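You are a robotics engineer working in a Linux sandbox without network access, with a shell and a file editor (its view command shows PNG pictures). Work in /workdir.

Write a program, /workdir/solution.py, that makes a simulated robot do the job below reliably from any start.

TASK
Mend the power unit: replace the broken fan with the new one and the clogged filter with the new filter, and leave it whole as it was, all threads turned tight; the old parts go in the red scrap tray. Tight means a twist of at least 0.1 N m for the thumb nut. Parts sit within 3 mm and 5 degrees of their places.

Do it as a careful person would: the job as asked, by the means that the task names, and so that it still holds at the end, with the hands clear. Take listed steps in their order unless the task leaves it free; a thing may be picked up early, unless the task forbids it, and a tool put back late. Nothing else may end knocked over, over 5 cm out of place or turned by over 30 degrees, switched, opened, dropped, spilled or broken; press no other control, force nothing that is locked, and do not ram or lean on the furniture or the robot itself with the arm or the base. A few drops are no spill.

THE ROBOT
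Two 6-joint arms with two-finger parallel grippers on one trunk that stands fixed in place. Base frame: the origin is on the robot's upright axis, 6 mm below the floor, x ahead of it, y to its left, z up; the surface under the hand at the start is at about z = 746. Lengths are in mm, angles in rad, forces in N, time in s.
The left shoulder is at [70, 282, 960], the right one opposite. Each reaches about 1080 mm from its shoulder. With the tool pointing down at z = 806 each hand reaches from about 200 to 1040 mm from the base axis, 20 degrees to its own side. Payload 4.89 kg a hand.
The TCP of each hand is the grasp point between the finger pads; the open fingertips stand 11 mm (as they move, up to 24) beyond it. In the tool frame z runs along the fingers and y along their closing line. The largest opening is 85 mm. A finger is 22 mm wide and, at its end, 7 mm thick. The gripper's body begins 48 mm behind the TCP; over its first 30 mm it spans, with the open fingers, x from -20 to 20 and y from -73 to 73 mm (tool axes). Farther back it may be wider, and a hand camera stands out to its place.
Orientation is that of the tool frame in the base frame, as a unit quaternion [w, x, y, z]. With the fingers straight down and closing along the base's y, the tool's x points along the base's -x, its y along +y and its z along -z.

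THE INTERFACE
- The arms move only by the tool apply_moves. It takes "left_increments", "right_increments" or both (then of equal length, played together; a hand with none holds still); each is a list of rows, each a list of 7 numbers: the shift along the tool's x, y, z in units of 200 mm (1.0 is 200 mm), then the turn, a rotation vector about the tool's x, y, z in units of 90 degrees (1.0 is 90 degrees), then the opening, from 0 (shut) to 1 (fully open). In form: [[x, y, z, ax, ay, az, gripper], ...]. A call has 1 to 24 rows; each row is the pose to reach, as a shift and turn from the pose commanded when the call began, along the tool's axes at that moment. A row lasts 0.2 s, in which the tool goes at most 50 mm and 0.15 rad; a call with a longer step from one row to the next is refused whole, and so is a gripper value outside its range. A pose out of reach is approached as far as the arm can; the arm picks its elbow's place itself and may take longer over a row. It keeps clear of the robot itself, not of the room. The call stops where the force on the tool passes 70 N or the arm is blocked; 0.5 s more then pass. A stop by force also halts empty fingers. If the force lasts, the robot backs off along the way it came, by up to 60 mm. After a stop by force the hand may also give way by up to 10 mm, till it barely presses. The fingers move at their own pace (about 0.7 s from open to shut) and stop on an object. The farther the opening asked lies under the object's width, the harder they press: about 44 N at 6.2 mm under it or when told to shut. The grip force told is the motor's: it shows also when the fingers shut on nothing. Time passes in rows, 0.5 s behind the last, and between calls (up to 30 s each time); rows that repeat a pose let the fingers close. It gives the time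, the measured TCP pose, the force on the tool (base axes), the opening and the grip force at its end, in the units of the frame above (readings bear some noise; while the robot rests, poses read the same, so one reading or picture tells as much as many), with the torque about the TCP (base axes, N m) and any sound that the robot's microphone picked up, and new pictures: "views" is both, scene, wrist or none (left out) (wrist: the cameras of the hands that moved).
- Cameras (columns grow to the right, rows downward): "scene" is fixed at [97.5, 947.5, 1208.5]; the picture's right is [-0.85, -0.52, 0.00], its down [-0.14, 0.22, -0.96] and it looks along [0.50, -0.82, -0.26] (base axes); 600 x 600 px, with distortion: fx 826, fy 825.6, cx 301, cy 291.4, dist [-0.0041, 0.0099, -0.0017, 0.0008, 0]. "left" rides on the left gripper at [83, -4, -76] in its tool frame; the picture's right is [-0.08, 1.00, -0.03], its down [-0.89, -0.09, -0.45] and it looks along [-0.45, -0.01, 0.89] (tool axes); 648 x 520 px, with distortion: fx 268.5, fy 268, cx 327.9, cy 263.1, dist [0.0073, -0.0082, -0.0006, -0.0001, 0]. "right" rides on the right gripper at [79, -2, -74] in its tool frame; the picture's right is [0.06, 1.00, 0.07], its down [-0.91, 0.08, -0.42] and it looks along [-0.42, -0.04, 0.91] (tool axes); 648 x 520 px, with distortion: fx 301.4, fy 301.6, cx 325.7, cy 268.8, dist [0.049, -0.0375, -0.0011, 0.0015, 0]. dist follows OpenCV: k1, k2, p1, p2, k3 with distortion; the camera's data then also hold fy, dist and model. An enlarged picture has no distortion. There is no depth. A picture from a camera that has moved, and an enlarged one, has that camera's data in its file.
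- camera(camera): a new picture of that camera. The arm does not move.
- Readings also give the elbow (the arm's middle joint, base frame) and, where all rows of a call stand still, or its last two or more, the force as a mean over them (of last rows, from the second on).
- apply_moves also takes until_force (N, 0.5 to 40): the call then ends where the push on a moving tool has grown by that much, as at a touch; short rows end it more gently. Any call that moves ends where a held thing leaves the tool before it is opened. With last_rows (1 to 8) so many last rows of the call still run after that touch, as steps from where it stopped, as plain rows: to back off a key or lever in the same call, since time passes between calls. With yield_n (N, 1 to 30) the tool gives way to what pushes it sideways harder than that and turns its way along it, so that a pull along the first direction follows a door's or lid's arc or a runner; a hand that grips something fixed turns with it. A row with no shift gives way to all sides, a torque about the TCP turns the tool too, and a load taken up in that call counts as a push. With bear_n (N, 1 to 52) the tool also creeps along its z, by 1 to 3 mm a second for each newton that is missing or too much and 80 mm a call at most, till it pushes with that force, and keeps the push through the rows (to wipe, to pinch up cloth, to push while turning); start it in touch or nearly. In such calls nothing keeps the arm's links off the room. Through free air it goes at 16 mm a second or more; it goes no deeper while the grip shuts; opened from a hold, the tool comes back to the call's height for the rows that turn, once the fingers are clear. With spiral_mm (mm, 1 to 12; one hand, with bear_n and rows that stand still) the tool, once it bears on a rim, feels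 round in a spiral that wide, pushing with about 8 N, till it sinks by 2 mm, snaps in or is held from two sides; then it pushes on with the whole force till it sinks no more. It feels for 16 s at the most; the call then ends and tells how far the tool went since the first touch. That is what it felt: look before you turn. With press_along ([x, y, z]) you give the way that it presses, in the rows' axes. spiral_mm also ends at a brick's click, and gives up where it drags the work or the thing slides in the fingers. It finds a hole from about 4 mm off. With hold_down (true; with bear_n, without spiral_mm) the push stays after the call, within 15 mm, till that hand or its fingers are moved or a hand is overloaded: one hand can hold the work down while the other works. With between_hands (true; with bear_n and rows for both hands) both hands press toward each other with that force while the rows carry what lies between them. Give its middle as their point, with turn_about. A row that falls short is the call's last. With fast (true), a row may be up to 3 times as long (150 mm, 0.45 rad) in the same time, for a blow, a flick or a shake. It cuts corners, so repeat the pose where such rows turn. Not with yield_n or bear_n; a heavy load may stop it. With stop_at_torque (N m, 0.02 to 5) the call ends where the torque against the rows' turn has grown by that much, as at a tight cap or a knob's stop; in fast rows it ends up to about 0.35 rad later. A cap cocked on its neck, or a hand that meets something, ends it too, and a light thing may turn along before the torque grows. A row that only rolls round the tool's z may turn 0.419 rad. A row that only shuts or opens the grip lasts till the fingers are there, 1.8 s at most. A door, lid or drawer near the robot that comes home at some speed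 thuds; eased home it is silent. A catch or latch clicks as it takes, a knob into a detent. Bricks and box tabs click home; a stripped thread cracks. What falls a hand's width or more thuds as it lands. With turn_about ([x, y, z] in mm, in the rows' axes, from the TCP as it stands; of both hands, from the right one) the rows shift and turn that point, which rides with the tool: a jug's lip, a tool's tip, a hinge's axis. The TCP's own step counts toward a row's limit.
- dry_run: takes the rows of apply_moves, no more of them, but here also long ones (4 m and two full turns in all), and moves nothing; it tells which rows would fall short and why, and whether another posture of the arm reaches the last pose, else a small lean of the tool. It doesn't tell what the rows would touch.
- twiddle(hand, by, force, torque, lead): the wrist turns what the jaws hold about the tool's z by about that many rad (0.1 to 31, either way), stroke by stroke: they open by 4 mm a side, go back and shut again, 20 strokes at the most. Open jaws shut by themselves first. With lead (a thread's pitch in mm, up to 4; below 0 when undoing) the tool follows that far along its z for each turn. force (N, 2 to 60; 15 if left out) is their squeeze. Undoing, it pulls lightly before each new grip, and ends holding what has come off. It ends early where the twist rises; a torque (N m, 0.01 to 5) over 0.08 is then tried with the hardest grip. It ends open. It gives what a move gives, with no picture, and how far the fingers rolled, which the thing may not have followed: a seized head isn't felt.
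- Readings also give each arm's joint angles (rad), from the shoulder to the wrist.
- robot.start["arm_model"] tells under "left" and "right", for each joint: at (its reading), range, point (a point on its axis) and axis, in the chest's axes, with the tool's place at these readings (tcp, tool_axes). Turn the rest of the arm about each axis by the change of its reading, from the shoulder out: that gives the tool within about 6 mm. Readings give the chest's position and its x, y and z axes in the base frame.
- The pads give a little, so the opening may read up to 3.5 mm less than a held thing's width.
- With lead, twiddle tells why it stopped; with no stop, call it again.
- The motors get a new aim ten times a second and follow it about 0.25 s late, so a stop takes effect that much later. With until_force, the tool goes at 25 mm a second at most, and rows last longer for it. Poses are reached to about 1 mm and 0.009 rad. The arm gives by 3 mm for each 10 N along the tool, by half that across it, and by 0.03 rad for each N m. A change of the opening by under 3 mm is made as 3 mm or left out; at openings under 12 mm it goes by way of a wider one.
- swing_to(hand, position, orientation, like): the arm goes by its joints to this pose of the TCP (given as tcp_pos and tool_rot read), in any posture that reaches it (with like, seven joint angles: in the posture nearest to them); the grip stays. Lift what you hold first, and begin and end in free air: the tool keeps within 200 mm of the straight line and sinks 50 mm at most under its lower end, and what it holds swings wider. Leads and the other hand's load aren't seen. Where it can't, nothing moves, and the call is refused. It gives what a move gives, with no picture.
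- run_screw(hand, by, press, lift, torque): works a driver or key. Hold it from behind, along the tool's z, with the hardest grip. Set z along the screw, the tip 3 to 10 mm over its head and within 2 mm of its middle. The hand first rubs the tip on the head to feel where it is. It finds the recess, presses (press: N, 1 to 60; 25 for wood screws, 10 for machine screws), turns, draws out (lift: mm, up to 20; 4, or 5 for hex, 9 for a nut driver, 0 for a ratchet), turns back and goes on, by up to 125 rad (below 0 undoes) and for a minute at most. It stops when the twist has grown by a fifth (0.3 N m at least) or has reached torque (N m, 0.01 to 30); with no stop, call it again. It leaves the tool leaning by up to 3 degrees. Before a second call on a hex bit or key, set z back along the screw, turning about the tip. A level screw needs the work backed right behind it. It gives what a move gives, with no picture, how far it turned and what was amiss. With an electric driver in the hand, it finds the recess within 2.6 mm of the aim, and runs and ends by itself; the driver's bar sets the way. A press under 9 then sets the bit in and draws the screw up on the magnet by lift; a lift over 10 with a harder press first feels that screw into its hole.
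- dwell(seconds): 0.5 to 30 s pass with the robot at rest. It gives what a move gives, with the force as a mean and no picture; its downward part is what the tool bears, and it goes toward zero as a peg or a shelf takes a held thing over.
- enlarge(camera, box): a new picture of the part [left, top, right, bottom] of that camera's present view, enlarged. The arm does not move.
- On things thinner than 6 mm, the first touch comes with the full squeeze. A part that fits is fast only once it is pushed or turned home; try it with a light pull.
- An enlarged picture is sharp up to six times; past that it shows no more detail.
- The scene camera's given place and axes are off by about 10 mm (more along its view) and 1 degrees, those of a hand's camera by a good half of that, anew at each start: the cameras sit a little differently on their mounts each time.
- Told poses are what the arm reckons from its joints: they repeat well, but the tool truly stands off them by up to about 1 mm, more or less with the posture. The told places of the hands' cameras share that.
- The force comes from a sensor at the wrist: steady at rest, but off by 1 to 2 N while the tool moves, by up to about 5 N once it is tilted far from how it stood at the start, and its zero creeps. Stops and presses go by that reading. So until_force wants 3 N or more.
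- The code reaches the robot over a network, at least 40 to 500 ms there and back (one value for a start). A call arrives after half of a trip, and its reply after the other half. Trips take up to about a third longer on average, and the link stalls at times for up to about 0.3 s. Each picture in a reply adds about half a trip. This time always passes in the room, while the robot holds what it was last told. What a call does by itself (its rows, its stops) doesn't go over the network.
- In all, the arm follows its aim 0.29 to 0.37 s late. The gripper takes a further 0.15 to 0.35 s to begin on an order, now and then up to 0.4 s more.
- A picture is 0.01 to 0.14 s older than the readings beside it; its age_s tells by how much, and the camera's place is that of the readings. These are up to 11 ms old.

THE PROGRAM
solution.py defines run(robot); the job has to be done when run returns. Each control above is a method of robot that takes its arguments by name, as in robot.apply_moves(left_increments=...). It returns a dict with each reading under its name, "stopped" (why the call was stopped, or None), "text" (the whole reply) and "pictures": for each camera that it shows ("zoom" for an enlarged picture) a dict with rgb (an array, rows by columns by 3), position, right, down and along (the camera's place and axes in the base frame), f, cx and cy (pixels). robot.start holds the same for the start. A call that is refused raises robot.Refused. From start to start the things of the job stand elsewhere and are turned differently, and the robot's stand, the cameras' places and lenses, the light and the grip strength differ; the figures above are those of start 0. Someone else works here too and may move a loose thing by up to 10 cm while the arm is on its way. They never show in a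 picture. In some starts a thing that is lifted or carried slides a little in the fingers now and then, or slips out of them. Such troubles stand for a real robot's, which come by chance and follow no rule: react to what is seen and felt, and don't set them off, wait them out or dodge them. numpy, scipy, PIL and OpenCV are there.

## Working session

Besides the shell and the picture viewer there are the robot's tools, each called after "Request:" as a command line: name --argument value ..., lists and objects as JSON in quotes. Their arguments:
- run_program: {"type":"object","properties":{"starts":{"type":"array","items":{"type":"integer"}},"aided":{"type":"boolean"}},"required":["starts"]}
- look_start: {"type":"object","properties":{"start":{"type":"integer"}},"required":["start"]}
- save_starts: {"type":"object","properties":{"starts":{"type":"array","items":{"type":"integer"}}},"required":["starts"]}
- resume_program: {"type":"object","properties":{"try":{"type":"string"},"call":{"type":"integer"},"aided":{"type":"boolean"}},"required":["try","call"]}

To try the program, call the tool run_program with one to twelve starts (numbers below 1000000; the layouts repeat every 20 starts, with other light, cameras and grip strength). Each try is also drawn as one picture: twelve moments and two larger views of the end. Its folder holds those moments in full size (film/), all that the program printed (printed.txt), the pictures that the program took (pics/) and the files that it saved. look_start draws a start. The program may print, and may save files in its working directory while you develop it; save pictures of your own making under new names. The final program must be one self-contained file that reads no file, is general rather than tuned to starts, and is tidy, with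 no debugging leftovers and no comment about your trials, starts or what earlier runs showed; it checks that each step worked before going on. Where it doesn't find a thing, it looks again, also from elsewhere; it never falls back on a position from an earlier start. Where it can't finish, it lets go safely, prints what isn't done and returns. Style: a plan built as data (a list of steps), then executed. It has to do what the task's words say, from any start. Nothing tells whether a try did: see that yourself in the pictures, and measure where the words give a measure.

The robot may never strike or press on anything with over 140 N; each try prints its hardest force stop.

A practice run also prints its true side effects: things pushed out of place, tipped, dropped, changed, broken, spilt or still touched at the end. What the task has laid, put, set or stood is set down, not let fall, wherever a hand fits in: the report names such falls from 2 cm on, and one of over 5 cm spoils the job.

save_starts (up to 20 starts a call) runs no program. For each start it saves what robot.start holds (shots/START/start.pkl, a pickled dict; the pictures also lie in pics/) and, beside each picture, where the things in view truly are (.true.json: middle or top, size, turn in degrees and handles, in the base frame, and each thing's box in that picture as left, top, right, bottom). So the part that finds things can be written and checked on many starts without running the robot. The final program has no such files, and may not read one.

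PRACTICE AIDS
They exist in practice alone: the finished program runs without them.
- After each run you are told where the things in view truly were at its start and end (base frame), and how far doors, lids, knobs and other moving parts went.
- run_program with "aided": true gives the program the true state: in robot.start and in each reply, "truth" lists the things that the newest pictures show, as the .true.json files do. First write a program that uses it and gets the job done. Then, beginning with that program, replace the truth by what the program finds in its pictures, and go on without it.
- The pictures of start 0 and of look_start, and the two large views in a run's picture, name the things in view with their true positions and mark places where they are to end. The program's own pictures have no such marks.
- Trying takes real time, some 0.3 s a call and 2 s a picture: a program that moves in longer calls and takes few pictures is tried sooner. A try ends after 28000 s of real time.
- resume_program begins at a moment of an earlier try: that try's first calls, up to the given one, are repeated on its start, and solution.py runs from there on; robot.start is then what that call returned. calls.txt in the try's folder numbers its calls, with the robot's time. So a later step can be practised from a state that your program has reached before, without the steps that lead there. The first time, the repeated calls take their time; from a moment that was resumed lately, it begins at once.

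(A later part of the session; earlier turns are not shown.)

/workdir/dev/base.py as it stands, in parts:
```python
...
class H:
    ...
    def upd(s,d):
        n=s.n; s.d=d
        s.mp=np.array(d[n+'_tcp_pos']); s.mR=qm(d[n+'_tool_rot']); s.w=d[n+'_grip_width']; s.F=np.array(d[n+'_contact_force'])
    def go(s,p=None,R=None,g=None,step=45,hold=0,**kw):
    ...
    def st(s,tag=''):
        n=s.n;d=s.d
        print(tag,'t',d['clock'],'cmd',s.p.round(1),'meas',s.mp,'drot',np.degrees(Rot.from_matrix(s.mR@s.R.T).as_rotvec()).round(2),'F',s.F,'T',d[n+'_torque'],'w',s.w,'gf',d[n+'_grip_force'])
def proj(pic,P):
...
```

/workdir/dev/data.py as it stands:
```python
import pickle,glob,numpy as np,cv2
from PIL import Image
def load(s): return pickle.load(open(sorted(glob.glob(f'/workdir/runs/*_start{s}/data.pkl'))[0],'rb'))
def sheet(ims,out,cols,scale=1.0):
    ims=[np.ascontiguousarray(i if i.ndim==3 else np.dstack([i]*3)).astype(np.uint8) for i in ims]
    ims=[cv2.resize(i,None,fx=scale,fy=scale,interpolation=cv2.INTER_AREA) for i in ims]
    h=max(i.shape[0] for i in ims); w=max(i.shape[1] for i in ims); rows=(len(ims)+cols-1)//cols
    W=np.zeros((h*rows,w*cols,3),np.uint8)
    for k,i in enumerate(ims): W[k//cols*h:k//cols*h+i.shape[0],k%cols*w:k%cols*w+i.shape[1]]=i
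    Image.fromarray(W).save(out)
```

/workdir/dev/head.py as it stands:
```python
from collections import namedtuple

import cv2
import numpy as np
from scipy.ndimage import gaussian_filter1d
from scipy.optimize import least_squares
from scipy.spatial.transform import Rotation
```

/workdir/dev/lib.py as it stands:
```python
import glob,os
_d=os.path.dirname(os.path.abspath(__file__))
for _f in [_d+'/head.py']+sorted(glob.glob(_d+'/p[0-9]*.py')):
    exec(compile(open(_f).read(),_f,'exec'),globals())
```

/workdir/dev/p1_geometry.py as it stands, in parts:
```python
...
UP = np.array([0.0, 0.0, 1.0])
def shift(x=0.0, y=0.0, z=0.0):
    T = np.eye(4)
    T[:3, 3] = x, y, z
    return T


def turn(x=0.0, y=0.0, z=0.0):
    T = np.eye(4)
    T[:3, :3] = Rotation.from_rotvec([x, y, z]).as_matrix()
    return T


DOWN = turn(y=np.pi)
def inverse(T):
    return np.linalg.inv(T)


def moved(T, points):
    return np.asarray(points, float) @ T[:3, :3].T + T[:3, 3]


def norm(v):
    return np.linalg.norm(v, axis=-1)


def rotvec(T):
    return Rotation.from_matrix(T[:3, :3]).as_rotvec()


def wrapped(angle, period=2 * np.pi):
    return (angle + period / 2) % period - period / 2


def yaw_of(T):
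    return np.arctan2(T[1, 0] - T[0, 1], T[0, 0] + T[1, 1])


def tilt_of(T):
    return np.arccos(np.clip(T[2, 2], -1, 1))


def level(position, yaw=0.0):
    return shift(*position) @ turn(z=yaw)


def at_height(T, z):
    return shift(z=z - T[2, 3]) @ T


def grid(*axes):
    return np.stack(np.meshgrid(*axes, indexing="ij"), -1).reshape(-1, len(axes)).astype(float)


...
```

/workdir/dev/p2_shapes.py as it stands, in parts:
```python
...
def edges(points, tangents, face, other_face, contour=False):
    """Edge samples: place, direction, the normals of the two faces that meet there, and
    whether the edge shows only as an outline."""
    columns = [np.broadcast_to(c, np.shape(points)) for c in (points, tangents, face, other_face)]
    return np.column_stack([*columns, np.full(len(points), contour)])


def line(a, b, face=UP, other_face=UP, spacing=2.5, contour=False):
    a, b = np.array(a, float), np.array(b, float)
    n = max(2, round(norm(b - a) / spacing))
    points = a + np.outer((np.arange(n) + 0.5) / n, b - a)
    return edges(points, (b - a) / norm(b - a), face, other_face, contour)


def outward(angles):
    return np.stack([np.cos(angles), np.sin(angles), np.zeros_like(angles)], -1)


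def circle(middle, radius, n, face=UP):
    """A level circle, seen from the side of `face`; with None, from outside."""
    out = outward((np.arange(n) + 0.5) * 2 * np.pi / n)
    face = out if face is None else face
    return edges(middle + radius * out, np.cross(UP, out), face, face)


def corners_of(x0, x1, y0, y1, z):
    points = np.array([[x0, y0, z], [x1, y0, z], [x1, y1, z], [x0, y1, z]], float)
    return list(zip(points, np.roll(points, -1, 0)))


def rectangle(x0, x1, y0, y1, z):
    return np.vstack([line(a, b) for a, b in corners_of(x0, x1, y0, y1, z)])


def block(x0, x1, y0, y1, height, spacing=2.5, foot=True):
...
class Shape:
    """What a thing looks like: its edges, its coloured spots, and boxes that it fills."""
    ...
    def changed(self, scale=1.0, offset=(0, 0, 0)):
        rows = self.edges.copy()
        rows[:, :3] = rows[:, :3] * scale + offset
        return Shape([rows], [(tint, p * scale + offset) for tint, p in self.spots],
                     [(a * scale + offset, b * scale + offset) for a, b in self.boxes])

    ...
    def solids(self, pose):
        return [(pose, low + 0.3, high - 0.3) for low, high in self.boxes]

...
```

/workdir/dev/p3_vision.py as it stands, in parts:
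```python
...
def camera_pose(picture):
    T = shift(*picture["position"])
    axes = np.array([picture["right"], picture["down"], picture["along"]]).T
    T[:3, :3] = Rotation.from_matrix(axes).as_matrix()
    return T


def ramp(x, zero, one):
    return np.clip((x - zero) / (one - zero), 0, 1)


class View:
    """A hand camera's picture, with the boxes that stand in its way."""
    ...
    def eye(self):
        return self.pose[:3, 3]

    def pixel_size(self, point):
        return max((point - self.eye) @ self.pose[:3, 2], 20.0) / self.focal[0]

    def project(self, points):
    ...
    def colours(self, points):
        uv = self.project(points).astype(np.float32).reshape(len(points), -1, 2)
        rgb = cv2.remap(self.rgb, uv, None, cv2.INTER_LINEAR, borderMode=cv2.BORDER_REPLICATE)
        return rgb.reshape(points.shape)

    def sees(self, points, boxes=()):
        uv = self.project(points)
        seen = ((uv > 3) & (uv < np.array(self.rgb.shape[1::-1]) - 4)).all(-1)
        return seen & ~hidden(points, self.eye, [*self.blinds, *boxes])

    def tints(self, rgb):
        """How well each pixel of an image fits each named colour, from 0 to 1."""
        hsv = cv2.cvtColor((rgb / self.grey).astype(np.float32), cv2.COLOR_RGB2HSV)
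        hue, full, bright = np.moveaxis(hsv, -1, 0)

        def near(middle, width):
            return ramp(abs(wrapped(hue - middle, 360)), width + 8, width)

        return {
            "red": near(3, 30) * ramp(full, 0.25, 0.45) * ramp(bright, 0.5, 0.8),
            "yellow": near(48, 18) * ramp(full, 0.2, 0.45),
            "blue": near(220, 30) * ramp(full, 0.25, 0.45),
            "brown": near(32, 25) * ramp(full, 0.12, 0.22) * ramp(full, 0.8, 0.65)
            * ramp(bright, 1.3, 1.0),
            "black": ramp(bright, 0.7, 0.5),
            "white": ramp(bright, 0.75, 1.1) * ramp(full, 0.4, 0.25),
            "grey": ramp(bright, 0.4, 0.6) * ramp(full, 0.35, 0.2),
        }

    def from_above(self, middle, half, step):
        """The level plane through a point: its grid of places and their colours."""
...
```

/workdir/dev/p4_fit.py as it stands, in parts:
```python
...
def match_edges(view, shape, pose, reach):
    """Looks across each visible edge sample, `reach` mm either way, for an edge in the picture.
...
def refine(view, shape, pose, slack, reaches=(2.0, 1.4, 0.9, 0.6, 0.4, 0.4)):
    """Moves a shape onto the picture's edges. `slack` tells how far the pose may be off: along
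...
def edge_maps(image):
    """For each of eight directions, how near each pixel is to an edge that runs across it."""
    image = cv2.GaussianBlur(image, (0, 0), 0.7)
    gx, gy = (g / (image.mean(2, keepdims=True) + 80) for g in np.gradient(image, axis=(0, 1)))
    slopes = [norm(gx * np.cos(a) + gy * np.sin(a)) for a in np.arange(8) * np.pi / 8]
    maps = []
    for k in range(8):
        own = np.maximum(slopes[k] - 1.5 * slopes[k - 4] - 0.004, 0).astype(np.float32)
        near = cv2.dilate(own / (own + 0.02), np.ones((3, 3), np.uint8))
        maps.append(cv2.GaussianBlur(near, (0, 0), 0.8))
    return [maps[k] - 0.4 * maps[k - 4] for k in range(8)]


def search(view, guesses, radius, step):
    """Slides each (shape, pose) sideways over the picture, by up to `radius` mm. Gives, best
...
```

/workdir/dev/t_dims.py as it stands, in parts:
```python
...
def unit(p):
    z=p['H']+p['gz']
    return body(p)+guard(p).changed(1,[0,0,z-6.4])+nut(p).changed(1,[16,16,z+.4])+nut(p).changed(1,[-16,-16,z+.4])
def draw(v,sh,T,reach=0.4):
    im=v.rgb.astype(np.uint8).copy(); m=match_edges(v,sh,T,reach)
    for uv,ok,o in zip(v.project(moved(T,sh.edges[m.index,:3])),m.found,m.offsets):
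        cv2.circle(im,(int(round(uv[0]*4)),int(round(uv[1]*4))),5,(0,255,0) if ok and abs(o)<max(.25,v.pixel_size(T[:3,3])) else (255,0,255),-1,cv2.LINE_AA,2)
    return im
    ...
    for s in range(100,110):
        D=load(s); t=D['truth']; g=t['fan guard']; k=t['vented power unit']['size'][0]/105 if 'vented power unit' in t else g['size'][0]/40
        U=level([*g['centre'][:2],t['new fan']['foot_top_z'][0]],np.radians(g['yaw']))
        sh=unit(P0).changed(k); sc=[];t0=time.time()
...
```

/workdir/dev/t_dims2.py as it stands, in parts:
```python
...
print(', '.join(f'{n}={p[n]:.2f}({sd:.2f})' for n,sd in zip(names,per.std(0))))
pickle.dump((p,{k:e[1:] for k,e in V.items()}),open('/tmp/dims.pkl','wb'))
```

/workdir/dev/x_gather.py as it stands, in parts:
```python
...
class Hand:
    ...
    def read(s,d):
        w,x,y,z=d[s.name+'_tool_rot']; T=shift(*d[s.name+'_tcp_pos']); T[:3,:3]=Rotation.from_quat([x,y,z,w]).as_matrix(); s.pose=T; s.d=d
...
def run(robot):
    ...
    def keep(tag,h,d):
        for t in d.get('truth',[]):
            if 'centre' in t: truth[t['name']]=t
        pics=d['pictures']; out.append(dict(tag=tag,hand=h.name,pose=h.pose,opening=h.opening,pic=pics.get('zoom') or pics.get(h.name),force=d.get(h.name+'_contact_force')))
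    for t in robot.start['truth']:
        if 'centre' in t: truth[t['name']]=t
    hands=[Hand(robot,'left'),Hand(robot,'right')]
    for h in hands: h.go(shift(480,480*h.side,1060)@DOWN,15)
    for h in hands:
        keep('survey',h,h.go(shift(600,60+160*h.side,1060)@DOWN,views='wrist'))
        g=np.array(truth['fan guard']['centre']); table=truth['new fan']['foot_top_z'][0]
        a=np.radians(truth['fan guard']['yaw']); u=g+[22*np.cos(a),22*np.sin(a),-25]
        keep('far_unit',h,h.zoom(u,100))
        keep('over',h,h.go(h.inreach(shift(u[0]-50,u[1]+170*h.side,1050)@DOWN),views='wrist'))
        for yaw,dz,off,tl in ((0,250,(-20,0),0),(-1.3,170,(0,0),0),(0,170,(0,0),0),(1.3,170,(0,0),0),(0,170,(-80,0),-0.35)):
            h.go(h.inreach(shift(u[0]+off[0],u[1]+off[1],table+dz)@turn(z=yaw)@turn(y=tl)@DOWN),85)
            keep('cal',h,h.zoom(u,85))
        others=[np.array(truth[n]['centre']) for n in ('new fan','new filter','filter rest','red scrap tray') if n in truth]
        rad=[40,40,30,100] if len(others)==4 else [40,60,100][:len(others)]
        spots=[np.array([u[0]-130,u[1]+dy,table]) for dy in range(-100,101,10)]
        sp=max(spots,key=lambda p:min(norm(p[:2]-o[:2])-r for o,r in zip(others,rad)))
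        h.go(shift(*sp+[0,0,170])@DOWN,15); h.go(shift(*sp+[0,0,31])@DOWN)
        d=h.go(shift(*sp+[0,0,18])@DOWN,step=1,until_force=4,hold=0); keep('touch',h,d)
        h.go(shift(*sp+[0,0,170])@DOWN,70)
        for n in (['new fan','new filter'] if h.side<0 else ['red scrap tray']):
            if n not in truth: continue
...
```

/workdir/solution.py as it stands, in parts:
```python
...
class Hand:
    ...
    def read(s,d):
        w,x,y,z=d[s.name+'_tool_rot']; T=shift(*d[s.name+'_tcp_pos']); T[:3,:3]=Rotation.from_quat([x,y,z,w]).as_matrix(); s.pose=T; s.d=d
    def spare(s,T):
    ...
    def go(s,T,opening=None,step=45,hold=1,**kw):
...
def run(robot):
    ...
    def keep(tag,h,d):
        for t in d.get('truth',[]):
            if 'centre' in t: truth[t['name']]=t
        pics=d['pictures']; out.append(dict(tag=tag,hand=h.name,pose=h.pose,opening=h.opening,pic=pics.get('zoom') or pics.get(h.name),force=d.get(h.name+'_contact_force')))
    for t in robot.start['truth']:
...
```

```bash
cd /workdir/dev
cat > t_cal.py <<'EOF'
from t_dims import *
p,F=pickle.load(open('/tmp/dims.pkl','rb')); p['H']=47.2; base=unit(p)
np.set_printoptions(precision=2,suppress=True,linewidth=200)
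def calib(obs,U0,k0,table=None):
    def unpack(x): return shift(*x[:3])@turn(*x[3:6]), level(U0[:3,3]+x[6:9],yaw_of(U0)+x[9]), k0+x[10]
    def res(x):
        C,U,k=unpack(x); r=[(moved(inverse(told@C)@U,P*k)*N).sum(1)/np.sqrt(len(P))*10 for told,P,N in obs]
        r+= [x[:3]/10,x[3:6]/.02]
        if table: r.append([(U[2,3]-table)/.1])
        return np.concatenate(r)
    x=least_squares(res,np.zeros(11),x_scale=[1,1,1,.01,.01,.01,1,1,1,.01,.01]).x
    return x,*unpack(x)
for s in range(100,110):
    D=load(s); g=D['truth']['fan guard']; tz=D['truth']['new fan']['foot_top_z'][0]
    for hand in ('left','right'):
        obs=[];vs=[]
        for (ss,i),(T,k) in F.items():
            x=D['shots'][i] if ss==s else None
            if x and x['hand']==hand:
                T=T@shift(z=-.2*k); v=View(x['pic'],np.eye(4),[]); m=match_edges(v,base.changed(k),T,.4); ok=m.found&(abs(m.offsets)<.3)
                obs.append((v.told,base.edges[m.index[ok],:3],m.planes[ok]@v.pose[:3,:3])); U0,k0=T,k; vs.append(x['pic'])
        touch=[x for x in D['shots'] if x['tag']=='touch' and x['hand']==hand][0]['pose'][2,3]-24.7
        x5,C5,U5,k5=calib(obs,U0,k0)
        x,C,U,k=calib(obs[:4],U0,k0,touch)
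        dev=np.array([refine(View(pic,C,[]),base.changed(k),U,[9,9,9,1e-4,1e-4,.1])[0][:3,3]-U[:3,3] for pic in vs])
        print(s,hand[0],'C',x[:3],np.degrees(x[3:6]),'k %.4f %.4f'%(k,k5),'dU',U[:3,3]-[*g['centre'][:2],tz],'5v',U5[:3,3]-U[:3,3],'rms',np.sqrt((dev[:4]**2).mean(0)),'tiltview',dev[4])
EOF
python3 t_cal.py
```

```text
100 l C [2.2  7.32 2.94] [ 0.07 -0.09  0.55] k 1.1714 1.1777 dU [ 0.58 -0.25 -0.  ] 5v [ 0.1   0.19 -0.37] rms [0.09 0.05 0.15] tiltview [-0.1  -0.3   0.08]
100 r C [2.06 3.7  4.13] [ 0.07 -0.77  0.41] k 1.1714 1.1634 dU [ 0.62  1.   -0.1 ] 5v [-0.45 -0.01 -0.48] rms [0.06 0.11 0.27] tiltview [-0.32 -0.45  0.08]
101 l C [-2.78 -1.16 -8.07] [-0.25  0.48  0.21] k 1.1674 1.1652 dU [-0.72  0.18 -0.1 ] 5v [ 0.14 -0.02 -1.33] rms [0.11 0.05 0.23] tiltview [-0.2   0.29 -0.27]
101 r C [-4.25  2.3  -2.57] [0.   0.71 0.27] k 1.1763 1.1741 dU [-1.05  0.47 -0.  ] 5v [ 0.29 -0.01 -1.43] rms [0.1  0.04 0.06] tiltview [-0.54  0.53 -0.09]
102 l C [ 2.84  1.92 -8.78] [ 0.22  0.28 -0.11] k 1.1830 1.1841 dU [-0.02  0.25 -0.5 ] 5v [-0.12  0.01 -1.16] rms [0.05 0.07 0.08] tiltview [-0.3  -0.23 -0.18]
102 r C [ 0.25  1.85 -5.16] [-0.37  0.46 -0.28] k 1.1797 1.1791 dU [-0.2  -0.18 -0.5 ] 5v [-0.   -0.01  0.11] rms [0.12 0.03 0.18] tiltview [-0.06  0.01  0.08]
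103 l C [-8.25  7.01  1.64] [-0.18 -0.02  0.59] k 1.1943 1.1934 dU [ 0.56 -0.18 -0.5 ] 5v [-0.06 -0.11  0.61] rms [0.12 0.05 0.1 ] tiltview [-0.12 -0.02  0.2 ]
103 r C [ 4.78 -6.27 -8.12] [ 0.41 -0.6  -0.22] k 1.1825 1.1814 dU [ 0.19 -0.09 -0.5 ] 5v [ 0.05 -0.03 -0.59] rms [0.1  0.04 0.17] tiltview [-0.54  0.08  0.21]
104 l C [ 3.75 -0.68  4.38] [ 0.03 -0.45  0.13] k 1.2224 1.2207 dU [-0.11 -0.65 -0.5 ] 5v [ 0.   -0.02 -0.69] rms [0.1  0.08 0.14] tiltview [-0.14  0.01 -0.1 ]
104 r C [-2.67  3.4  11.88] [-0.38  0.02  0.02] k 1.2258 1.2249 dU [ 0.03 -0.65 -0.5 ] 5v [ 0.02 -0.01 -0.53] rms [0.08 0.06 0.08] tiltview [-0.25  0.03  0.02]
105 l C [-6.22 -3.78 10.64] [ 0.58 -0.32 -0.1 ] k 1.2819 1.2826 dU [0.43 0.55 0.2 ] 5v [-0.03  0.01 -0.1 ] rms [0.06 0.09 0.09] tiltview [ 0.14 -0.08 -0.2 ]
105 r C [-1.51 -0.98  4.22] [ 0.1  -0.17  0.43] k 1.2664 1.2677 dU [ 0.18 -0.22 -0.4 ] 5v [-0.22  0.01 -0.61] rms [0.11 0.08 0.14] tiltview [-0.3  -0.53  0.01]
106 l C [ 5.5   4.68 10.19] [-0.11  0.3  -0.49] k 1.1597 1.1587 dU [ 0.18  0.79 -0.5 ] 5v [ 0.17 -0.05  0.75] rms [0.09 0.1  0.1 ] tiltview [-0.02  0.33  0.23]
106 r C [ 4.58 -4.29 -5.94] [-0.41  0.27  0.37] k 1.1571 1.1550 dU [ 0.26  0.47 -0.1 ] 5v [ 0.2  -0.08  0.51] rms [0.06 0.09 0.18] tiltview [0.01 0.44 0.13]
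107 l C [ 2.07  1.29 15.76] [-0.32 -0.55  0.25] k 1.1796 1.1778 dU [ 0.16 -0.21  0.3 ] 5v [ 0.08  0.   -0.07] rms [0.11 0.14 0.1 ] tiltview [-0.34  0.12  0.31]
107 r C [ 2.69 -1.67 -5.64] [0.16 0.18 0.24] k 1.1772 1.1746 dU [-0.04 -0.34 -0.1 ] 5v [ 0.02 -0.04  0.33] rms [0.09 0.07 0.13] tiltview [ 0.06 -0.02  0.15]
108 l C [-3.31  3.82  2.85] [ 0.2   0.61 -0.07] k 1.1584 1.1557 dU [-0.52  0.65 -0.1 ] 5v [ 0.25 -0.08  0.21] rms [0.04 0.06 0.1 ] tiltview [-0.16  0.46  0.15]
108 r C [-3.51 -3.03  4.74] [ 0.05  0.41 -0.55] k 1.1571 1.1565 dU [-1.06  0.91 -0.3 ] 5v [-0.   -0.02  0.56] rms [0.07 0.08 0.14] tiltview [-0.26 -0.01  0.38]
109 l C [-4.69 -0.28  1.46] [ 0.63 -0.64 -0.31] k 1.1668 1.1659 dU [ 0.87 -0.75 -1.  ] 5v [-0.   -0.02  0.03] rms [0.09 0.08 0.15] tiltview [-0.31 -0.02  0.28]
109 r C [-4.89  2.99  2.07] [ 1.02  0.01 -0.07] k 1.1681 1.1673 dU [ 0.79 -0.08 -0.5 ] 5v [-0.07 -0.01  0.6 ] rms [0.07 0.09 0.13] tiltview [ 0.01 -0.15  0.21]
```

```bash
cd /workdir/dev
cat >> p2_shapes.py <<'EOF'

# Proportions of the power unit, for plates 40 wide; the true scale is measured. A part's origin
# is the middle of its underside. The unit's origin is on the table under the middle of the fan.
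PLATE_WIDTH, HOLE_OFFSET, FAN_HEIGHT, PLATE_HEIGHT = 40.0, 16.0, 16.0, 6.4
NUT_WIDTH, NUT_HEIGHT = 12.55, 12.0
CASE, CASE_HEIGHT, STUD_TOP = (-33.6, 71.9, -36.75, 36.75), 47.2, 83.2
STUDS = (-HOLE_OFFSET, -HOLE_OFFSET), (HOLE_OFFSET, HOLE_OFFSET)
STACK_TOP = CASE_HEIGHT + FAN_HEIGHT + 2 * PLATE_HEIGHT
USUAL_SCALE = 1.2


def ring(radius, z, n=8):
    return circle([0, 0, z], radius, n)[:, :3]


def plate_shape(height, tint):
    half = PLATE_WIDTH / 2
    places = grid([-HOLE_OFFSET, HOLE_OFFSET], [-HOLE_OFFSET, HOLE_OFFSET], [height])
    rim = np.vstack([grid([-18.5, 18.5], [-11, 11], [height]),
                     grid([-11, 11], [-18.5, 18.5], [height])])
    return Shape([block(-half, half, -half, half, height), *(circle(p, 1.84, 12) for p in places)],
                 [(tint, rim)])


def fan_shape(frame, blades, hub):
    top = FAN_HEIGHT
    return plate_shape(top, frame) + Shape(
        [circle([0, 0, top - HUBD], HUBR, 24), circle([0, 0, top], FANO, 24)],
        [(hub, ring(4, top)), (blades, ring(11, top - 3))])


def filter_shape(tint):
    top = PLATE_HEIGHT
    shape = plate_shape(top, tint)
    return Shape([shape.edges], [*shape.spots, (tint, np.vstack([ring(4, top), ring(11, top)]))])


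def guard_shape():
    top = PLATE_HEIGHT
    rings = [circle([0, 0, top], radius + side * 0.73, n)
             for radius, n in ((3.8, 4), (8.6, 12), (13.4, 16)) for side in (-1, 1)]
    spokes = [edges(grid(*order, [top]), way, UP, UP)
              for along, across in [((-15.6, -11, -6.2, 6.2, 11, 15.6), (-0.8, 0.8))]
              for order, way in (((along, across), [1, 0, 0]), ((across, along), [0, 1, 0]))]
    return plate_shape(top, "red") + Shape([*rings, *spokes, circle([0, 0, top], 17.42, 24)])


def nut_shape():
    radius, top = NUT_WIDTH / 2, NUT_HEIGHT
    angles = np.arange(36) * np.pi / 18
    flanks = [line(radius * out, radius * out + top * UP, a, b, contour=True) for out, a, b in
              zip(outward(angles), outward(angles - np.pi / 36), outward(angles + np.pi / 36))]
    ends = [part for z, face in ((0, -UP), (top, UP)) for part in
            (circle([0, 0, z], radius, 28, face, solid=True), circle([0, 0, z], 1.63, 14, face))]
    return Shape(flanks + ends, [("yellow", np.vstack([ring(4, top - 1), ring(4, top / 2)]))])


def unit_shape(stack_top):
    """The case with its labels; what is stacked on it only hides things."""
    top, (x0, x1, y0, y1), half = CASE_HEIGHT, CASE, PLATE_WIDTH / 2 + 1
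    labels = [rectangle(28.8, 67.2, *span, top + 0.35) for span in ((-8, 27.2), (-30.4, -14.4))]
    vent = [circle([0, 0, top], VENT, 32)] if stack_top <= top else []
    return Shape([block(*CASE, top, spacing=4, foot=False), *labels, *vent],
                 [("yellow", grid(np.arange(33, 67, 6), [-27, -18], [top + 1]))],
                 [([x0, y0, 0], [x1, y1, top]), ([-half, -half, 0], [half, half, stack_top])])


def whole_unit_shape():
    shape = unit_shape(STACK_TOP - PLATE_HEIGHT - 1)
    shape += guard_shape().changed(offset=[0, 0, STACK_TOP - PLATE_HEIGHT])
    nut = Shape([nut_shape().edges], boxes=[([-4.6, -4.6, 0], [4.6, 4.6, NUT_HEIGHT])])
    for stud in STUDS:
        shape += nut.changed(offset=[*stud, STACK_TOP + 0.4])
    return shape

HUBD,HUBR,FANO,VENT=0.5,7.2,18.6,17.6
EOF
python3 - <<'EOF'
s=open('p2_shapes.py').read()
a=s.index("def circle"); b=s.index("def corners_of")
s=s[:a]+'''def circle(middle, radius, n, face=UP, solid=False):
    """A circle on a level face; `solid` where it is the end of a cylinder."""
    out = outward((np.arange(n) + 0.5) * 2 * np.pi / n)
    return edges(middle + radius * out, np.cross(UP, out), face, out if solid else face)


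'''+s[b:]
open('p2_shapes.py','w').write(s)
EOF
cat > t_find.py <<'EOF'
from data import *
from lib import *
import lib,time
from t_dims import draw
np.set_printoptions(precision=2,suppress=True,linewidth=200)
YAWS=np.radians(np.arange(0,90,6))
ims=[];keep=[]
for s in range(100,110):
    D=load(s); t=D['truth']; tz=t['new fan']['foot_top_z'][0]; k=t['vented power unit']['size'][0]/105.6 if 'vented power unit' in t else 1.19
    txt=f'{s} '
    for x in D['shots']:
        if x['tag'] in ('survey','over'):
            v=View(x['pic'],np.eye(4),[]); c=v.eye+[100,0,0]
            jobs=[('fan guard',[(guard_shape().changed(kk),level([c[0],c[1],740+70*1.2],a)) for a in YAWS for kk in (1.13,1.2,1.28)])] if x['tag']=='survey' else [] if x['hand']=='left' else [(n,[(sh.changed(k),level([c[0],c[1],tz+dz],a)) for a in YAWS]) for n,sh,dz in (('new fan',fan_shape('black','blue','white'),0),('new filter',filter_shape('white'),4))]
            for n,G in jobs:
                r=search(v,G,300,1.5); d=np.array([norm(T[:2,3]-t[n]['centre'][:2]) for _,_,T in r]); m=np.array([a[0] for a in r])
                txt+='%s %.2f/%.2f  '%(n[4:],m[d<40].max(initial=0),m[d>=40].max())
        if x['tag']=='far_unit':
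            v=View(x['pic'],np.eye(4),[]); sh=whole_unit_shape().changed(1.2); c=t['fan guard']['centre']; t0=time.time()
            r=search(v,[(sh,level([c[0],c[1],740+dz],a)) for a in np.radians(np.arange(0,360,4)) for dz in (0,-24,-12,12,24)],39,1.2)
            T,q=max((refine(v,sh,T,[20,20,20,.03,.03,.1],(3,2,1.4,.9,.6,.4)) for _,_,T in r[:5]),key=lambda a:a[1])
            txt+='unit %.2f q%.2f e%.0f | '%(r[0][0],q,np.degrees(wrapped(yaw_of(T)-np.radians(t['fan guard']['yaw']))))
        if x['tag'] in ('new fan','new filter'):
            n=x['tag']; v=View(x['pic'],np.eye(4),[]); sh=(fan_shape('black','blue','white') if n=='new fan' else filter_shape('white')).changed(k); c=t[n]['centre']
            tl=[(0,0)]+([] if n=='new fan' else [(a*np.cos(b),a*np.sin(b)) for a,m in ((.22,8),(.42,12)) for b in np.arange(m)*2*np.pi/m])
            r=search(v,[(sh,shift(c[0],c[1],tz+27*np.hypot(*l))@turn(*l)@turn(z=a)) for l in tl for a in YAWS],25,1.0)
            sl=.02 if n=='new fan' else .2
            R=[refine(v,sh,T,[9,9,9,sl,sl,.1]) for _,_,T in r[:6]]; T,q=max(R,key=lambda a:a[1])
            txt+='%s m%.2f q%.2f(%.2f) tilt %.1f/%d '%(n[4:],r[0][0],q,R[0][1],np.degrees(tilt_of(T)),t[n]['tilt']); ims.append(draw(v,sh,T)[87:433,108:540]); keep.append((n,x['pic'],k,T))
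    print(txt)
sheet(ims[:8],'/tmp/m.png',4); pickle.dump(keep,open('/tmp/keep.pkl','wb'))
EOF
time python3 t_find.py
```

```text
100 guard 0.27/0.31  unit 0.31 q0.57 e0 | guard 0.21/0.27  unit 0.20 q0.19 e3 | fan 0.80/0.05  filter 0.71/0.56  fan m0.79 q0.89(0.89) tilt 0.3/0 filter m0.81 q1.00(1.00) tilt 0.7/0 
101 guard 0.61/0.52  unit 0.70 q0.89 e0 | guard 0.62/0.39  unit 0.75 q0.95 e1 | fan 0.69/0.06  filter 0.70/0.58  fan m0.80 q0.82(0.82) tilt 0.7/0 filter m0.79 q0.99(0.99) tilt 0.8/0 
102 guard 0.61/0.40  unit 0.72 q0.96 e0 | guard 0.54/0.29  unit 0.74 q0.96 e-0 | fan 0.71/0.05  filter 0.63/0.56  fan m0.73 q0.83(0.83) tilt 0.7/0 filter m0.82 q1.00(1.00) tilt 17.1/17 
103 guard 0.49/0.37  unit 0.68 q0.92 e1 | guard 0.00/0.29  unit 0.07 q0.37 e0 | fan 0.77/0.05  filter 0.67/0.59  fan m0.81 q0.87(0.87) tilt 0.8/0 filter m0.74 q0.95(0.95) tilt 0.7/0 
104 guard 0.53/0.32  unit 0.71 q0.91 e0 | guard 0.00/0.28  unit 0.15 q0.39 e-0 | fan 0.76/0.06  filter 0.73/0.58  fan m0.82 q0.83(0.83) tilt 0.4/0 filter m0.80 q0.99(0.99) tilt 16.0/16 
105 guard 0.59/0.37  unit 0.71 q0.93 e0 | guard 0.58/0.42  unit 0.73 q0.93 e0 | fan 0.74/0.05  filter 0.74/0.58  fan m0.78 q0.82(0.82) tilt 0.3/0 filter m0.85 q0.99(0.99) tilt 15.4/15 
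106 guard 0.62/0.32  unit 0.73 q0.94 e-0 | guard 0.65/0.56  unit 0.76 q0.95 e0 | fan 0.66/0.04  filter 0.60/0.59  fan m0.78 q0.84(0.83) tilt 0.6/0 filter m0.72 q1.00(1.00) tilt 16.9/17 
107 guard 0.68/0.52  unit 0.76 q0.97 e1 | guard 0.63/0.47  unit 0.73 q0.94 e0 | fan 0.77/0.06  filter 0.67/0.60  fan m0.80 q0.86(0.86) tilt 0.4/0 filter m0.77 q1.00(1.00) tilt 24.9/25 
108 guard 0.69/0.30  unit 0.75 q0.99 e0 | guard 0.59/0.42  unit 0.72 q0.94 e-1 | fan 0.70/0.04  filter 0.63/0.56  fan m0.81 q0.84(0.84) tilt 0.1/0 filter m0.74 q0.99(0.99) tilt 16.1/16 
109 guard 0.57/0.32  unit 0.73 q0.94 e-1 | guard 0.61/0.29  unit 0.75 q0.94 e-1 | fan 0.80/0.05  filter 0.38/0.59  fan m0.82 q0.88(0.88) tilt 0.8/0 filter m0.76 q0.99(0.99) tilt 15.8/16 
real	0m37.543s
user	0m36.320s
sys	0m1.206s
```

```bash
cd /workdir/dev; python3 - <<'EOF'
s=open('p4_fit.py').read()
s=s.replace("    return [maps[k] - 0.4 * maps[k - 4] for k in range(8)]\n","    return [m - 0.5 * maps[k - 4] - 0.5 * cv2.blur(m, (21, 21)) for k, m in enumerate(maps)]\n")
open('p4_fit.py','w').write(s)
EOF
cat > t_fan.py <<'EOF'
from data import *
import lib,json
from lib import *
keep=[k for k in pickle.load(open('/tmp/keep.pkl','rb')) if k[0]=='new fan']
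def ev():
    out=[]
    for n,pic,k,T in keep:
        v=View(pic,np.eye(4),[]); sh=fan_shape('black','blue','white').changed(k)
        T,q=refine(v,plate_shape(16,'black').changed(k),T,[9,9,9,.1,.1,.1],(.6,.4)); m=match_edges(v,sh,T,.7); N=len(sh.edges); row=[q]
        for lo,hi in ((N-48,N-24),(N-24,N)):
            sel=m.found&(m.index>=lo)&(m.index<hi); P=sh.edges[m.index[sel],:3]; n_=m.planes[sel]; r=((moved(T,P)-v.eye)*n_).sum(1)
            rad=P*[1,1,0]; rad/=norm(rad)[:,None]; J=np.c_[((n_@T[:3,:3])*rad).sum(1),n_@T[:3,2]]
            row+=list(least_squares(lambda x:r+J@x,[0,0],loss='cauchy',f_scale=.1).x/k)
        out.append(row)
    return np.array(out).round(2)
print(ev().T)
j=json.load(open('../runs/004_start1/pics/101_zoom.json')); j={a:np.array(b) for a,b in j.items()}; j['rgb']=np.array(Image.open('../runs/004_start1/pics/101_zoom.png').convert('RGB'))
v=View(j,np.eye(4),[]); k=1.172
for lib.VENT in (16,16.4,16.8,17.2,17.6,18):
    sh=unit_shape(47.2).changed(k); r=search(v,[(sh,level([600,17,731+dz],np.radians(-84))) for dz in range(-15,16,3)],15,.7)
    print(lib.VENT,max(refine(v,sh,T,[9,9,9,.02,.02,.1])[1] for _,_,T in r[:5]))
EOF
python3 t_fan.py; python3 t_find.py | cut -c1-130
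```

```text
[[ 0.95  0.96  0.94  1.    0.97  0.98  0.91  0.96  0.95  0.97]
 [-0.01  0.04  0.07  0.02  0.02  0.03  0.01  0.01  0.03  0.02]
 [ 0.78  0.7   0.68  0.73  0.71  0.73  0.69  0.74  0.73  0.71]
 [-0.29 -0.32 -0.3  -0.33 -0.3  -0.32 -0.35 -0.33 -0.39 -0.3 ]
 [ 0.13  0.02  0.21  0.    0.08  0.11  0.17  0.08  0.18  0.09]]
16 0.8188976377952756
16.4 0.8110236220472441
16.8 0.7795275590551181
17.2 0.8188976377952756
17.6 0.9606299212598425
18 0.8188976377952756
100 guard 0.13/0.15  unit 0.18 q0.57 e0 | guard 0.08/0.13  unit 0.09 q0.20 e-0 | fan 0.53/0.03  filter 0.50/0.28  fan m0.54 q0.89(
101 guard 0.31/0.26  unit 0.42 q0.89 e0 | guard 0.31/0.19  unit 0.46 q0.95 e1 | fan 0.44/0.03  filter 0.48/0.32  fan m0.56 q0.82(0
102 guard 0.31/0.15  unit 0.45 q0.96 e0 | guard 0.27/0.14  unit 0.47 q0.96 e-0 | fan 0.46/0.04  filter 0.41/0.30  fan m0.50 q0.83(
103 guard 0.25/0.18  unit 0.41 q0.92 e1 | guard 0.00/0.14  unit 0.04 q0.37 e0 | fan 0.50/0.03  filter 0.49/0.32  fan m0.56 q0.87(0
104 guard 0.25/0.15  unit 0.42 q0.91 e0 | guard 0.00/0.13  unit 0.07 q0.39 e-0 | fan 0.51/0.02  filter 0.53/0.31  fan m0.57 q0.83(
105 guard 0.31/0.15  unit 0.43 q0.93 e0 | guard 0.28/0.17  unit 0.44 q0.93 e0 | fan 0.48/0.03  filter 0.52/0.32  fan m0.53 q0.82(0
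106 guard 0.31/0.16  unit 0.44 q0.94 e-0 | guard 0.34/0.29  unit 0.46 q0.95 e0 | fan 0.40/0.03  filter 0.40/0.31  fan m0.56 q0.84(
107 guard 0.37/0.27  unit 0.47 q0.97 e1 | guard 0.31/0.20  unit 0.44 q0.94 e0 | fan 0.52/0.04  filter 0.46/0.32  fan m0.56 q0.86(0
108 guard 0.37/0.15  unit 0.46 q0.99 e0 | guard 0.29/0.16  unit 0.44 q0.94 e-1 | fan 0.45/0.03  filter 0.43/0.29  fan m0.55 q0.84(
109 guard 0.30/0.18  unit 0.45 q0.94 e-1 | guard 0.31/0.15  unit 0.47 q0.94 e-1 | fan 0.54/0.02  filter 0.22/0.31  fan m0.58 q0.88
```

```bash
cd /workdir/dev; python3 - <<'EOF'
s=open('p2_shapes.py').read()
s=s.replace("top - HUBD], HUBR","top + 0.22], 7.22").replace("FANO, 24","18.3, 24").replace("VENT, 32","17.6, 32").replace("\nHUBD,HUBR,FANO,VENT=0.5,7.2,18.6,17.6\n","\n")
s=s.replace('''    places = grid([-HOLE_OFFSET, HOLE_OFFSET], [-HOLE_OFFSET, HOLE_OFFSET], [height])
''','''    places = hole_places(height)
''').replace('''def plate_shape''','''def hole_places(z):
    return grid([-HOLE_OFFSET, HOLE_OFFSET], [-HOLE_OFFSET, HOLE_OFFSET], [z])


def plate_shape''').replace('''    return Shape([shape.edges], [*shape.spots, (tint, np.vstack([ring(4, top), ring(11, top)]))])
''','''    fleece = np.vstack([ring(4, top), ring(11, top)])
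    return Shape([shape.edges], [*shape.spots, (tint, fleece), ("pit", hole_places(top))])
''')
open('p2_shapes.py','w').write(s)
s=open('p3_vision.py').read()
s=s.replace('''
        def near(middle, width):''','''        around = cv2.morphologyEx(bright, cv2.MORPH_CLOSE, np.ones((7, 7), np.uint8))
        sunk = cv2.dilate(1 - bright / (around + 0.01), np.ones((3, 3), np.uint8))

        def near(middle, width):''').replace('''            "grey": ramp(bright, 0.4, 0.6) * ramp(full, 0.35, 0.2),
''','''            "pit": ramp(sunk, 0.08, 0.25),
''')
open('p3_vision.py','w').write(s)
EOF
cat > p5_hand.py <<'EOF'
# ---------------------------------------------------------------- the hands

class Trouble(Exception):
    """Something didn't go as meant; the step may be tried again."""


FULL_OPENING = 85.0


def tip_depth(opening):
    """How far the fingertips stand beyond the TCP."""
    return float(np.interp(opening, [0, 15, 30, 47, 60, 73, 85],
                           [24.6, 24.7, 24.0, 22.1, 19.7, 16.1, 11.5]))


def heading(tool):
    """The tool's turn about the upright; 0 with the camera toward the robot."""
    return yaw_of(tool @ DOWN)


class Hand:
    def __init__(self, robot, name, side):
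        self.robot, self.name, self.side = robot, name, side
        self.read(robot.start)
        self.opening = min(self.width, FULL_OPENING)
        self.shoulder = np.add(robot.start["chest position"],
                               robot.start["arm_model"][name]["point"][0])
        self.lens = robot.start["pictures"][name]
        self.mount = inverse(self.pose) @ camera_pose(self.lens)
        self.correction = np.eye(4)
        self.table = None
        self.load = None
        self.load_in_tool = None

    def read(self, reply):
        w, x, y, z = reply[f"{self.name}_tool_rot"]
        self.pose = shift(*reply[f"{self.name}_tcp_pos"])
        self.pose[:3, :3] = Rotation.from_quat([x, y, z, w]).as_matrix()
        self.width = reply[f"{self.name}_grip_width"]
        self.squeeze = reply[f"{self.name}_grip_force"]
        joints = reply[f"{self.name}_joint angles"]
        wound = self.side * (joints[-1] - joints[0])
        self.yaw = wound + wrapped(heading(self.pose) - wound)
        return reply["stopped"]

    @property
    def position(self):
        return self.pose[:3, 3]

    def spare_reach(self, tool):
        """How many mm the arm is short of full stretch with the tool at this pose."""
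        wrist = tool[:3, 3] - 242 * tool[:3, 2] - self.shoulder
        swing = np.arcsin(min(1, 133.5 / norm(wrist[:2])))
        out = outward(np.arctan2(wrist[1], wrist[0]) + self.side * swing)
        link = np.cross(tool[:3, 2], np.cross(UP, out))
        wrist = wrist - 100 * link / norm(link)
        return 817 - np.hypot(wrist @ out, wrist[2])

    def within_reach(self, tool):
        while self.spare_reach(tool) < 8:
            way = (self.shoulder - tool[:3, 3])[:2]
            tool = shift(*(2 * way / norm(way))) @ tool
        return tool

    def outline(self, opening):
        """Points on the outside of fingers, body and camera, in the tool frame."""
        tip, half = tip_depth(opening), opening / 2
        finger = [(11, half, tip), (11, half + 7, tip), (11, half + 15, tip - 15),
                  (14, half + 18, tip - 33), (18, half + 32, tip - 48), (20, 73, -50), (50, 30, -85)]
        camera = moved(self.mount, grid([-22, 22], [-22, 22], [-35, 10]))
        return np.vstack([camera, *(grid([-x, 0, x], [-y, y], [z]) for x, y, z in finger)])

    def blinds(self):
        """The boxes of the hand and its load that hide things from its camera."""
        tip, half = tip_depth(self.width), self.width / 2
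        finger = [([-12, half + 1, -50], [12, half + 9, tip + 1]),
                  ([-14, half + 6, -50], [14, half + 20, tip - 10]),
                  ([-20, 0, -80], [20, 75, tip - 42])]
        return [(self.pose @ turn(z=angle), np.array(low), np.array(high))
                for angle in (0, np.pi) for low, high in finger]

    def play(self, poses, **options):
        """Runs through tool poses. Gives the reason of a stop, or None."""
        steps = [inverse(self.pose) @ pose for pose in poses]
        rows = [[*(step[:3, 3] / 200).tolist(), *(rotvec(step) / (np.pi / 2)).tolist(),
                 float(self.opening / FULL_OPENING)] for step in steps]
        stopped = self.read(self.robot.apply_moves(**{f"{self.name}_increments": rows}, **options))
        if self.load:
            thing = self.load
            thing.pose = self.pose @ self.load_in_tool
            if self.squeeze < 3 or self.width < self.opening + 1:
                self.load, thing.lost = None, True
                raise Trouble(f"the {thing.name} slipped out of the fingers")
        return stopped

    def move(self, goal, pace=40.0, touch=None):
        """Goes straight to a pose at `pace` mm a row. With `touch` (N) it stops at a touch, and
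        tells whether it did."""
        options = {"until_force": touch} if touch else {}
        for _ in range(12):
            lean, last_lean = (rotvec(turn(z=-heading(T)) @ T @ DOWN) for T in (self.pose, goal))
            way, swing, bend = goal[:3, 3] - self.position, heading(goal) - self.yaw, last_lean - lean
            n = int(max(norm(way) / pace, (abs(swing) + norm(bend)) / 0.14)) + 1
            shares = [min(k / n, 1) for k in range(1, min(n + (not touch), 24) + 1)]
            stopped = self.play([level(self.position + t * way, self.yaw + t * swing)
                                 @ turn(*(lean + t * bend)) @ DOWN for t in shares], **options)
            if stopped and not touch:
                raise Trouble(stopped)
            if stopped or shares[-1] == 1:
                break
        if not stopped and norm(goal[:3, 3] - self.position) > 6:
            raise Trouble(f"the {self.name} hand fell short of its aim")
        return bool(stopped)

    def settle(self, goal):
        """Goes to a pose close by, and takes out what the arm misses it by."""
        for _ in range(4):
            miss = inverse(self.pose) @ goal
            if norm(miss[:3, 3]) < 0.25 and norm(rotvec(miss)) < 0.004:
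                break
            self.move(goal, pace=8)

    def set_opening(self, opening):
        self.opening = float(np.clip(opening, 0, FULL_OPENING))
        self.play([self.pose] * 4)

    def close_on(self, width):
        """Grips something of this width, and tells whether it is there."""
        self.set_opening(width - 6)
        return self.squeeze > 5 and -3.6 < self.width - width < 2.5

    def take(self, thing):
        self.load, self.load_in_tool = thing, inverse(self.pose) @ thing.pose

    def let_go(self):
        self.load = None
        self.set_opening(self.width + 10)

    def twiddle(self, **options):
        self.load = None
        stopped = self.read(self.robot.twiddle(hand=self.name, **options))
        self.opening = max(0.0, self.width - 6) if self.squeeze > 5 else self.width
        return stopped or ""

    def view(self, picture, subject):
        in_the_way = [self.load.box()] if self.load not in (None, subject) else []
        return View(picture, self.correction, self.blinds() + in_the_way)

    def look(self):
        return self.view(self.robot.camera(camera=self.name)["pictures"][self.name], None)

    def zoom(self, point, radius, subject=None):
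        """An enlarged view of what lies within `radius` of a point."""
        x, y, z = moved(inverse(self.pose @ self.mount @ self.correction), point)
        z, f, size = max(z, 20.0), self.lens["f"], np.array(self.lens["rgb"].shape[1::-1])
        half = size * np.clip(radius * f * norm([x, y, z]) / z ** 2 / size[1], 1 / 12, 1 / 2)
        middle = np.clip([self.lens["cx"] + f * x / z, self.lens["cy"] + f * y / z], half, size - half)
        box = [int(round(edge)) for edge in (*(middle - half), *(middle + half))]
        return self.view(self.robot.enlarge(camera=self.name, box=box)["pictures"]["zoom"], subject)

EOF
cat > p6_bench.py <<'EOF'
# ---------------------------------------------------------------- what is on the bench

ROUGH_TABLE = 742.0
GOOD_FIT = 0.72
TRAY_FLOOR, TRAY_RIM, TRAY_WALL = 4.0, 27.0, 7.0
QUARTERS = np.arange(4) * np.pi / 2
FLAT = (5, 5, 0.05, 0.001, 0.001, 0.1)
FREE = (8, 8, 8, 0.2, 0.2, 0.2)


def best_fit(view, guesses, radius, step, slack):
    """The pose near one of the guesses that fits best, its share of edges, and its likeness."""
    fits = [(*refine(view, shape, pose, slack), merit)
            for merit, shape, pose in search(view, guesses, radius, step)[:8]]
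    return max(fits, key=lambda fit: fit[1] + fit[2])


def calibrate(sightings, shape, unit, scale, table):
    """Finds how the camera sits on its mount, and the unit's pose and scale, from the edges
    matched in several views of the unit that stands on a table of known height."""
    def unknowns(x):
        return shift(*x[:3]) @ turn(*x[3:6]), level([*x[6:8], table], x[8]), x[9]

    def errors(x):
        correction, pose, size = unknowns(x)
        parts = [x[:3] / 100, x[3:6] / 0.2]
        for view, match in sightings:
            good = match.found & (abs(match.offsets) < 0.4)
            points = moved(inverse(view.told @ correction) @ pose,
                           shape.edges[match.index[good], :3] * size)
            parts.append((points * (match.planes[good] @ view.pose[:3, :3])).sum(1))
        return np.concatenate(parts)

    fit = least_squares(errors, [0] * 6 + [*unit[:2, 3], yaw_of(unit), scale], x_scale="jac")
    return (*unknowns(fit.x), np.sqrt(np.mean(fit.fun ** 2)))


class Thing:
    """A loose part. `margin` is how far the fingertips keep above its underside."""

    def __init__(self, name, shape, width, height, margin, scale):
        self.name, self.shape, self.margin = name, shape.changed(scale), margin
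        self.width, self.height = width * scale, height * scale
        self.is_nut = width == NUT_WIDTH
        self.pose, self.lost = None, True

    @property
    def middle(self):
        return moved(self.pose, [0, 0, self.height / 2])

    @property
    def grain(self):
        """The size of the cells in which it is searched for."""
        return 0.5 if self.is_nut else 1.0

    def box(self):
        half = self.width / 2
        return self.pose, np.array([-half, -half, 0]), np.array([half, half, self.height])

    def lowest(self, pose):
        slope = pose[2, :2] * self.width / 2
        dip = norm(slope) if self.is_nut else abs(slope).sum()
        return pose[2, 3] - dip + min(0, pose[2, 2] * self.height)

    def turns(self):
        """The turns about its axis that leave it as it is."""
        return [turn(z=a) for a in (np.arange(12) * np.pi / 6 if self.is_nut else QUARTERS)]

    def resting(self, place, tilts):
        """Guesses (shape, pose) of how it may rest at a place, with each of these tilts."""
        yaws = [0] if self.is_nut else np.radians(np.arange(0, 90, 6))
        leans = [tilt * way for tilt in tilts for way in ring(1, 0, int(1 + 30 * np.sin(tilt)))]
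        poses = [shift(*place) @ turn(*lean) @ turn(z=yaw) @ shift(z=-self.height / 2)
                 for lean in leans for yaw in yaws]
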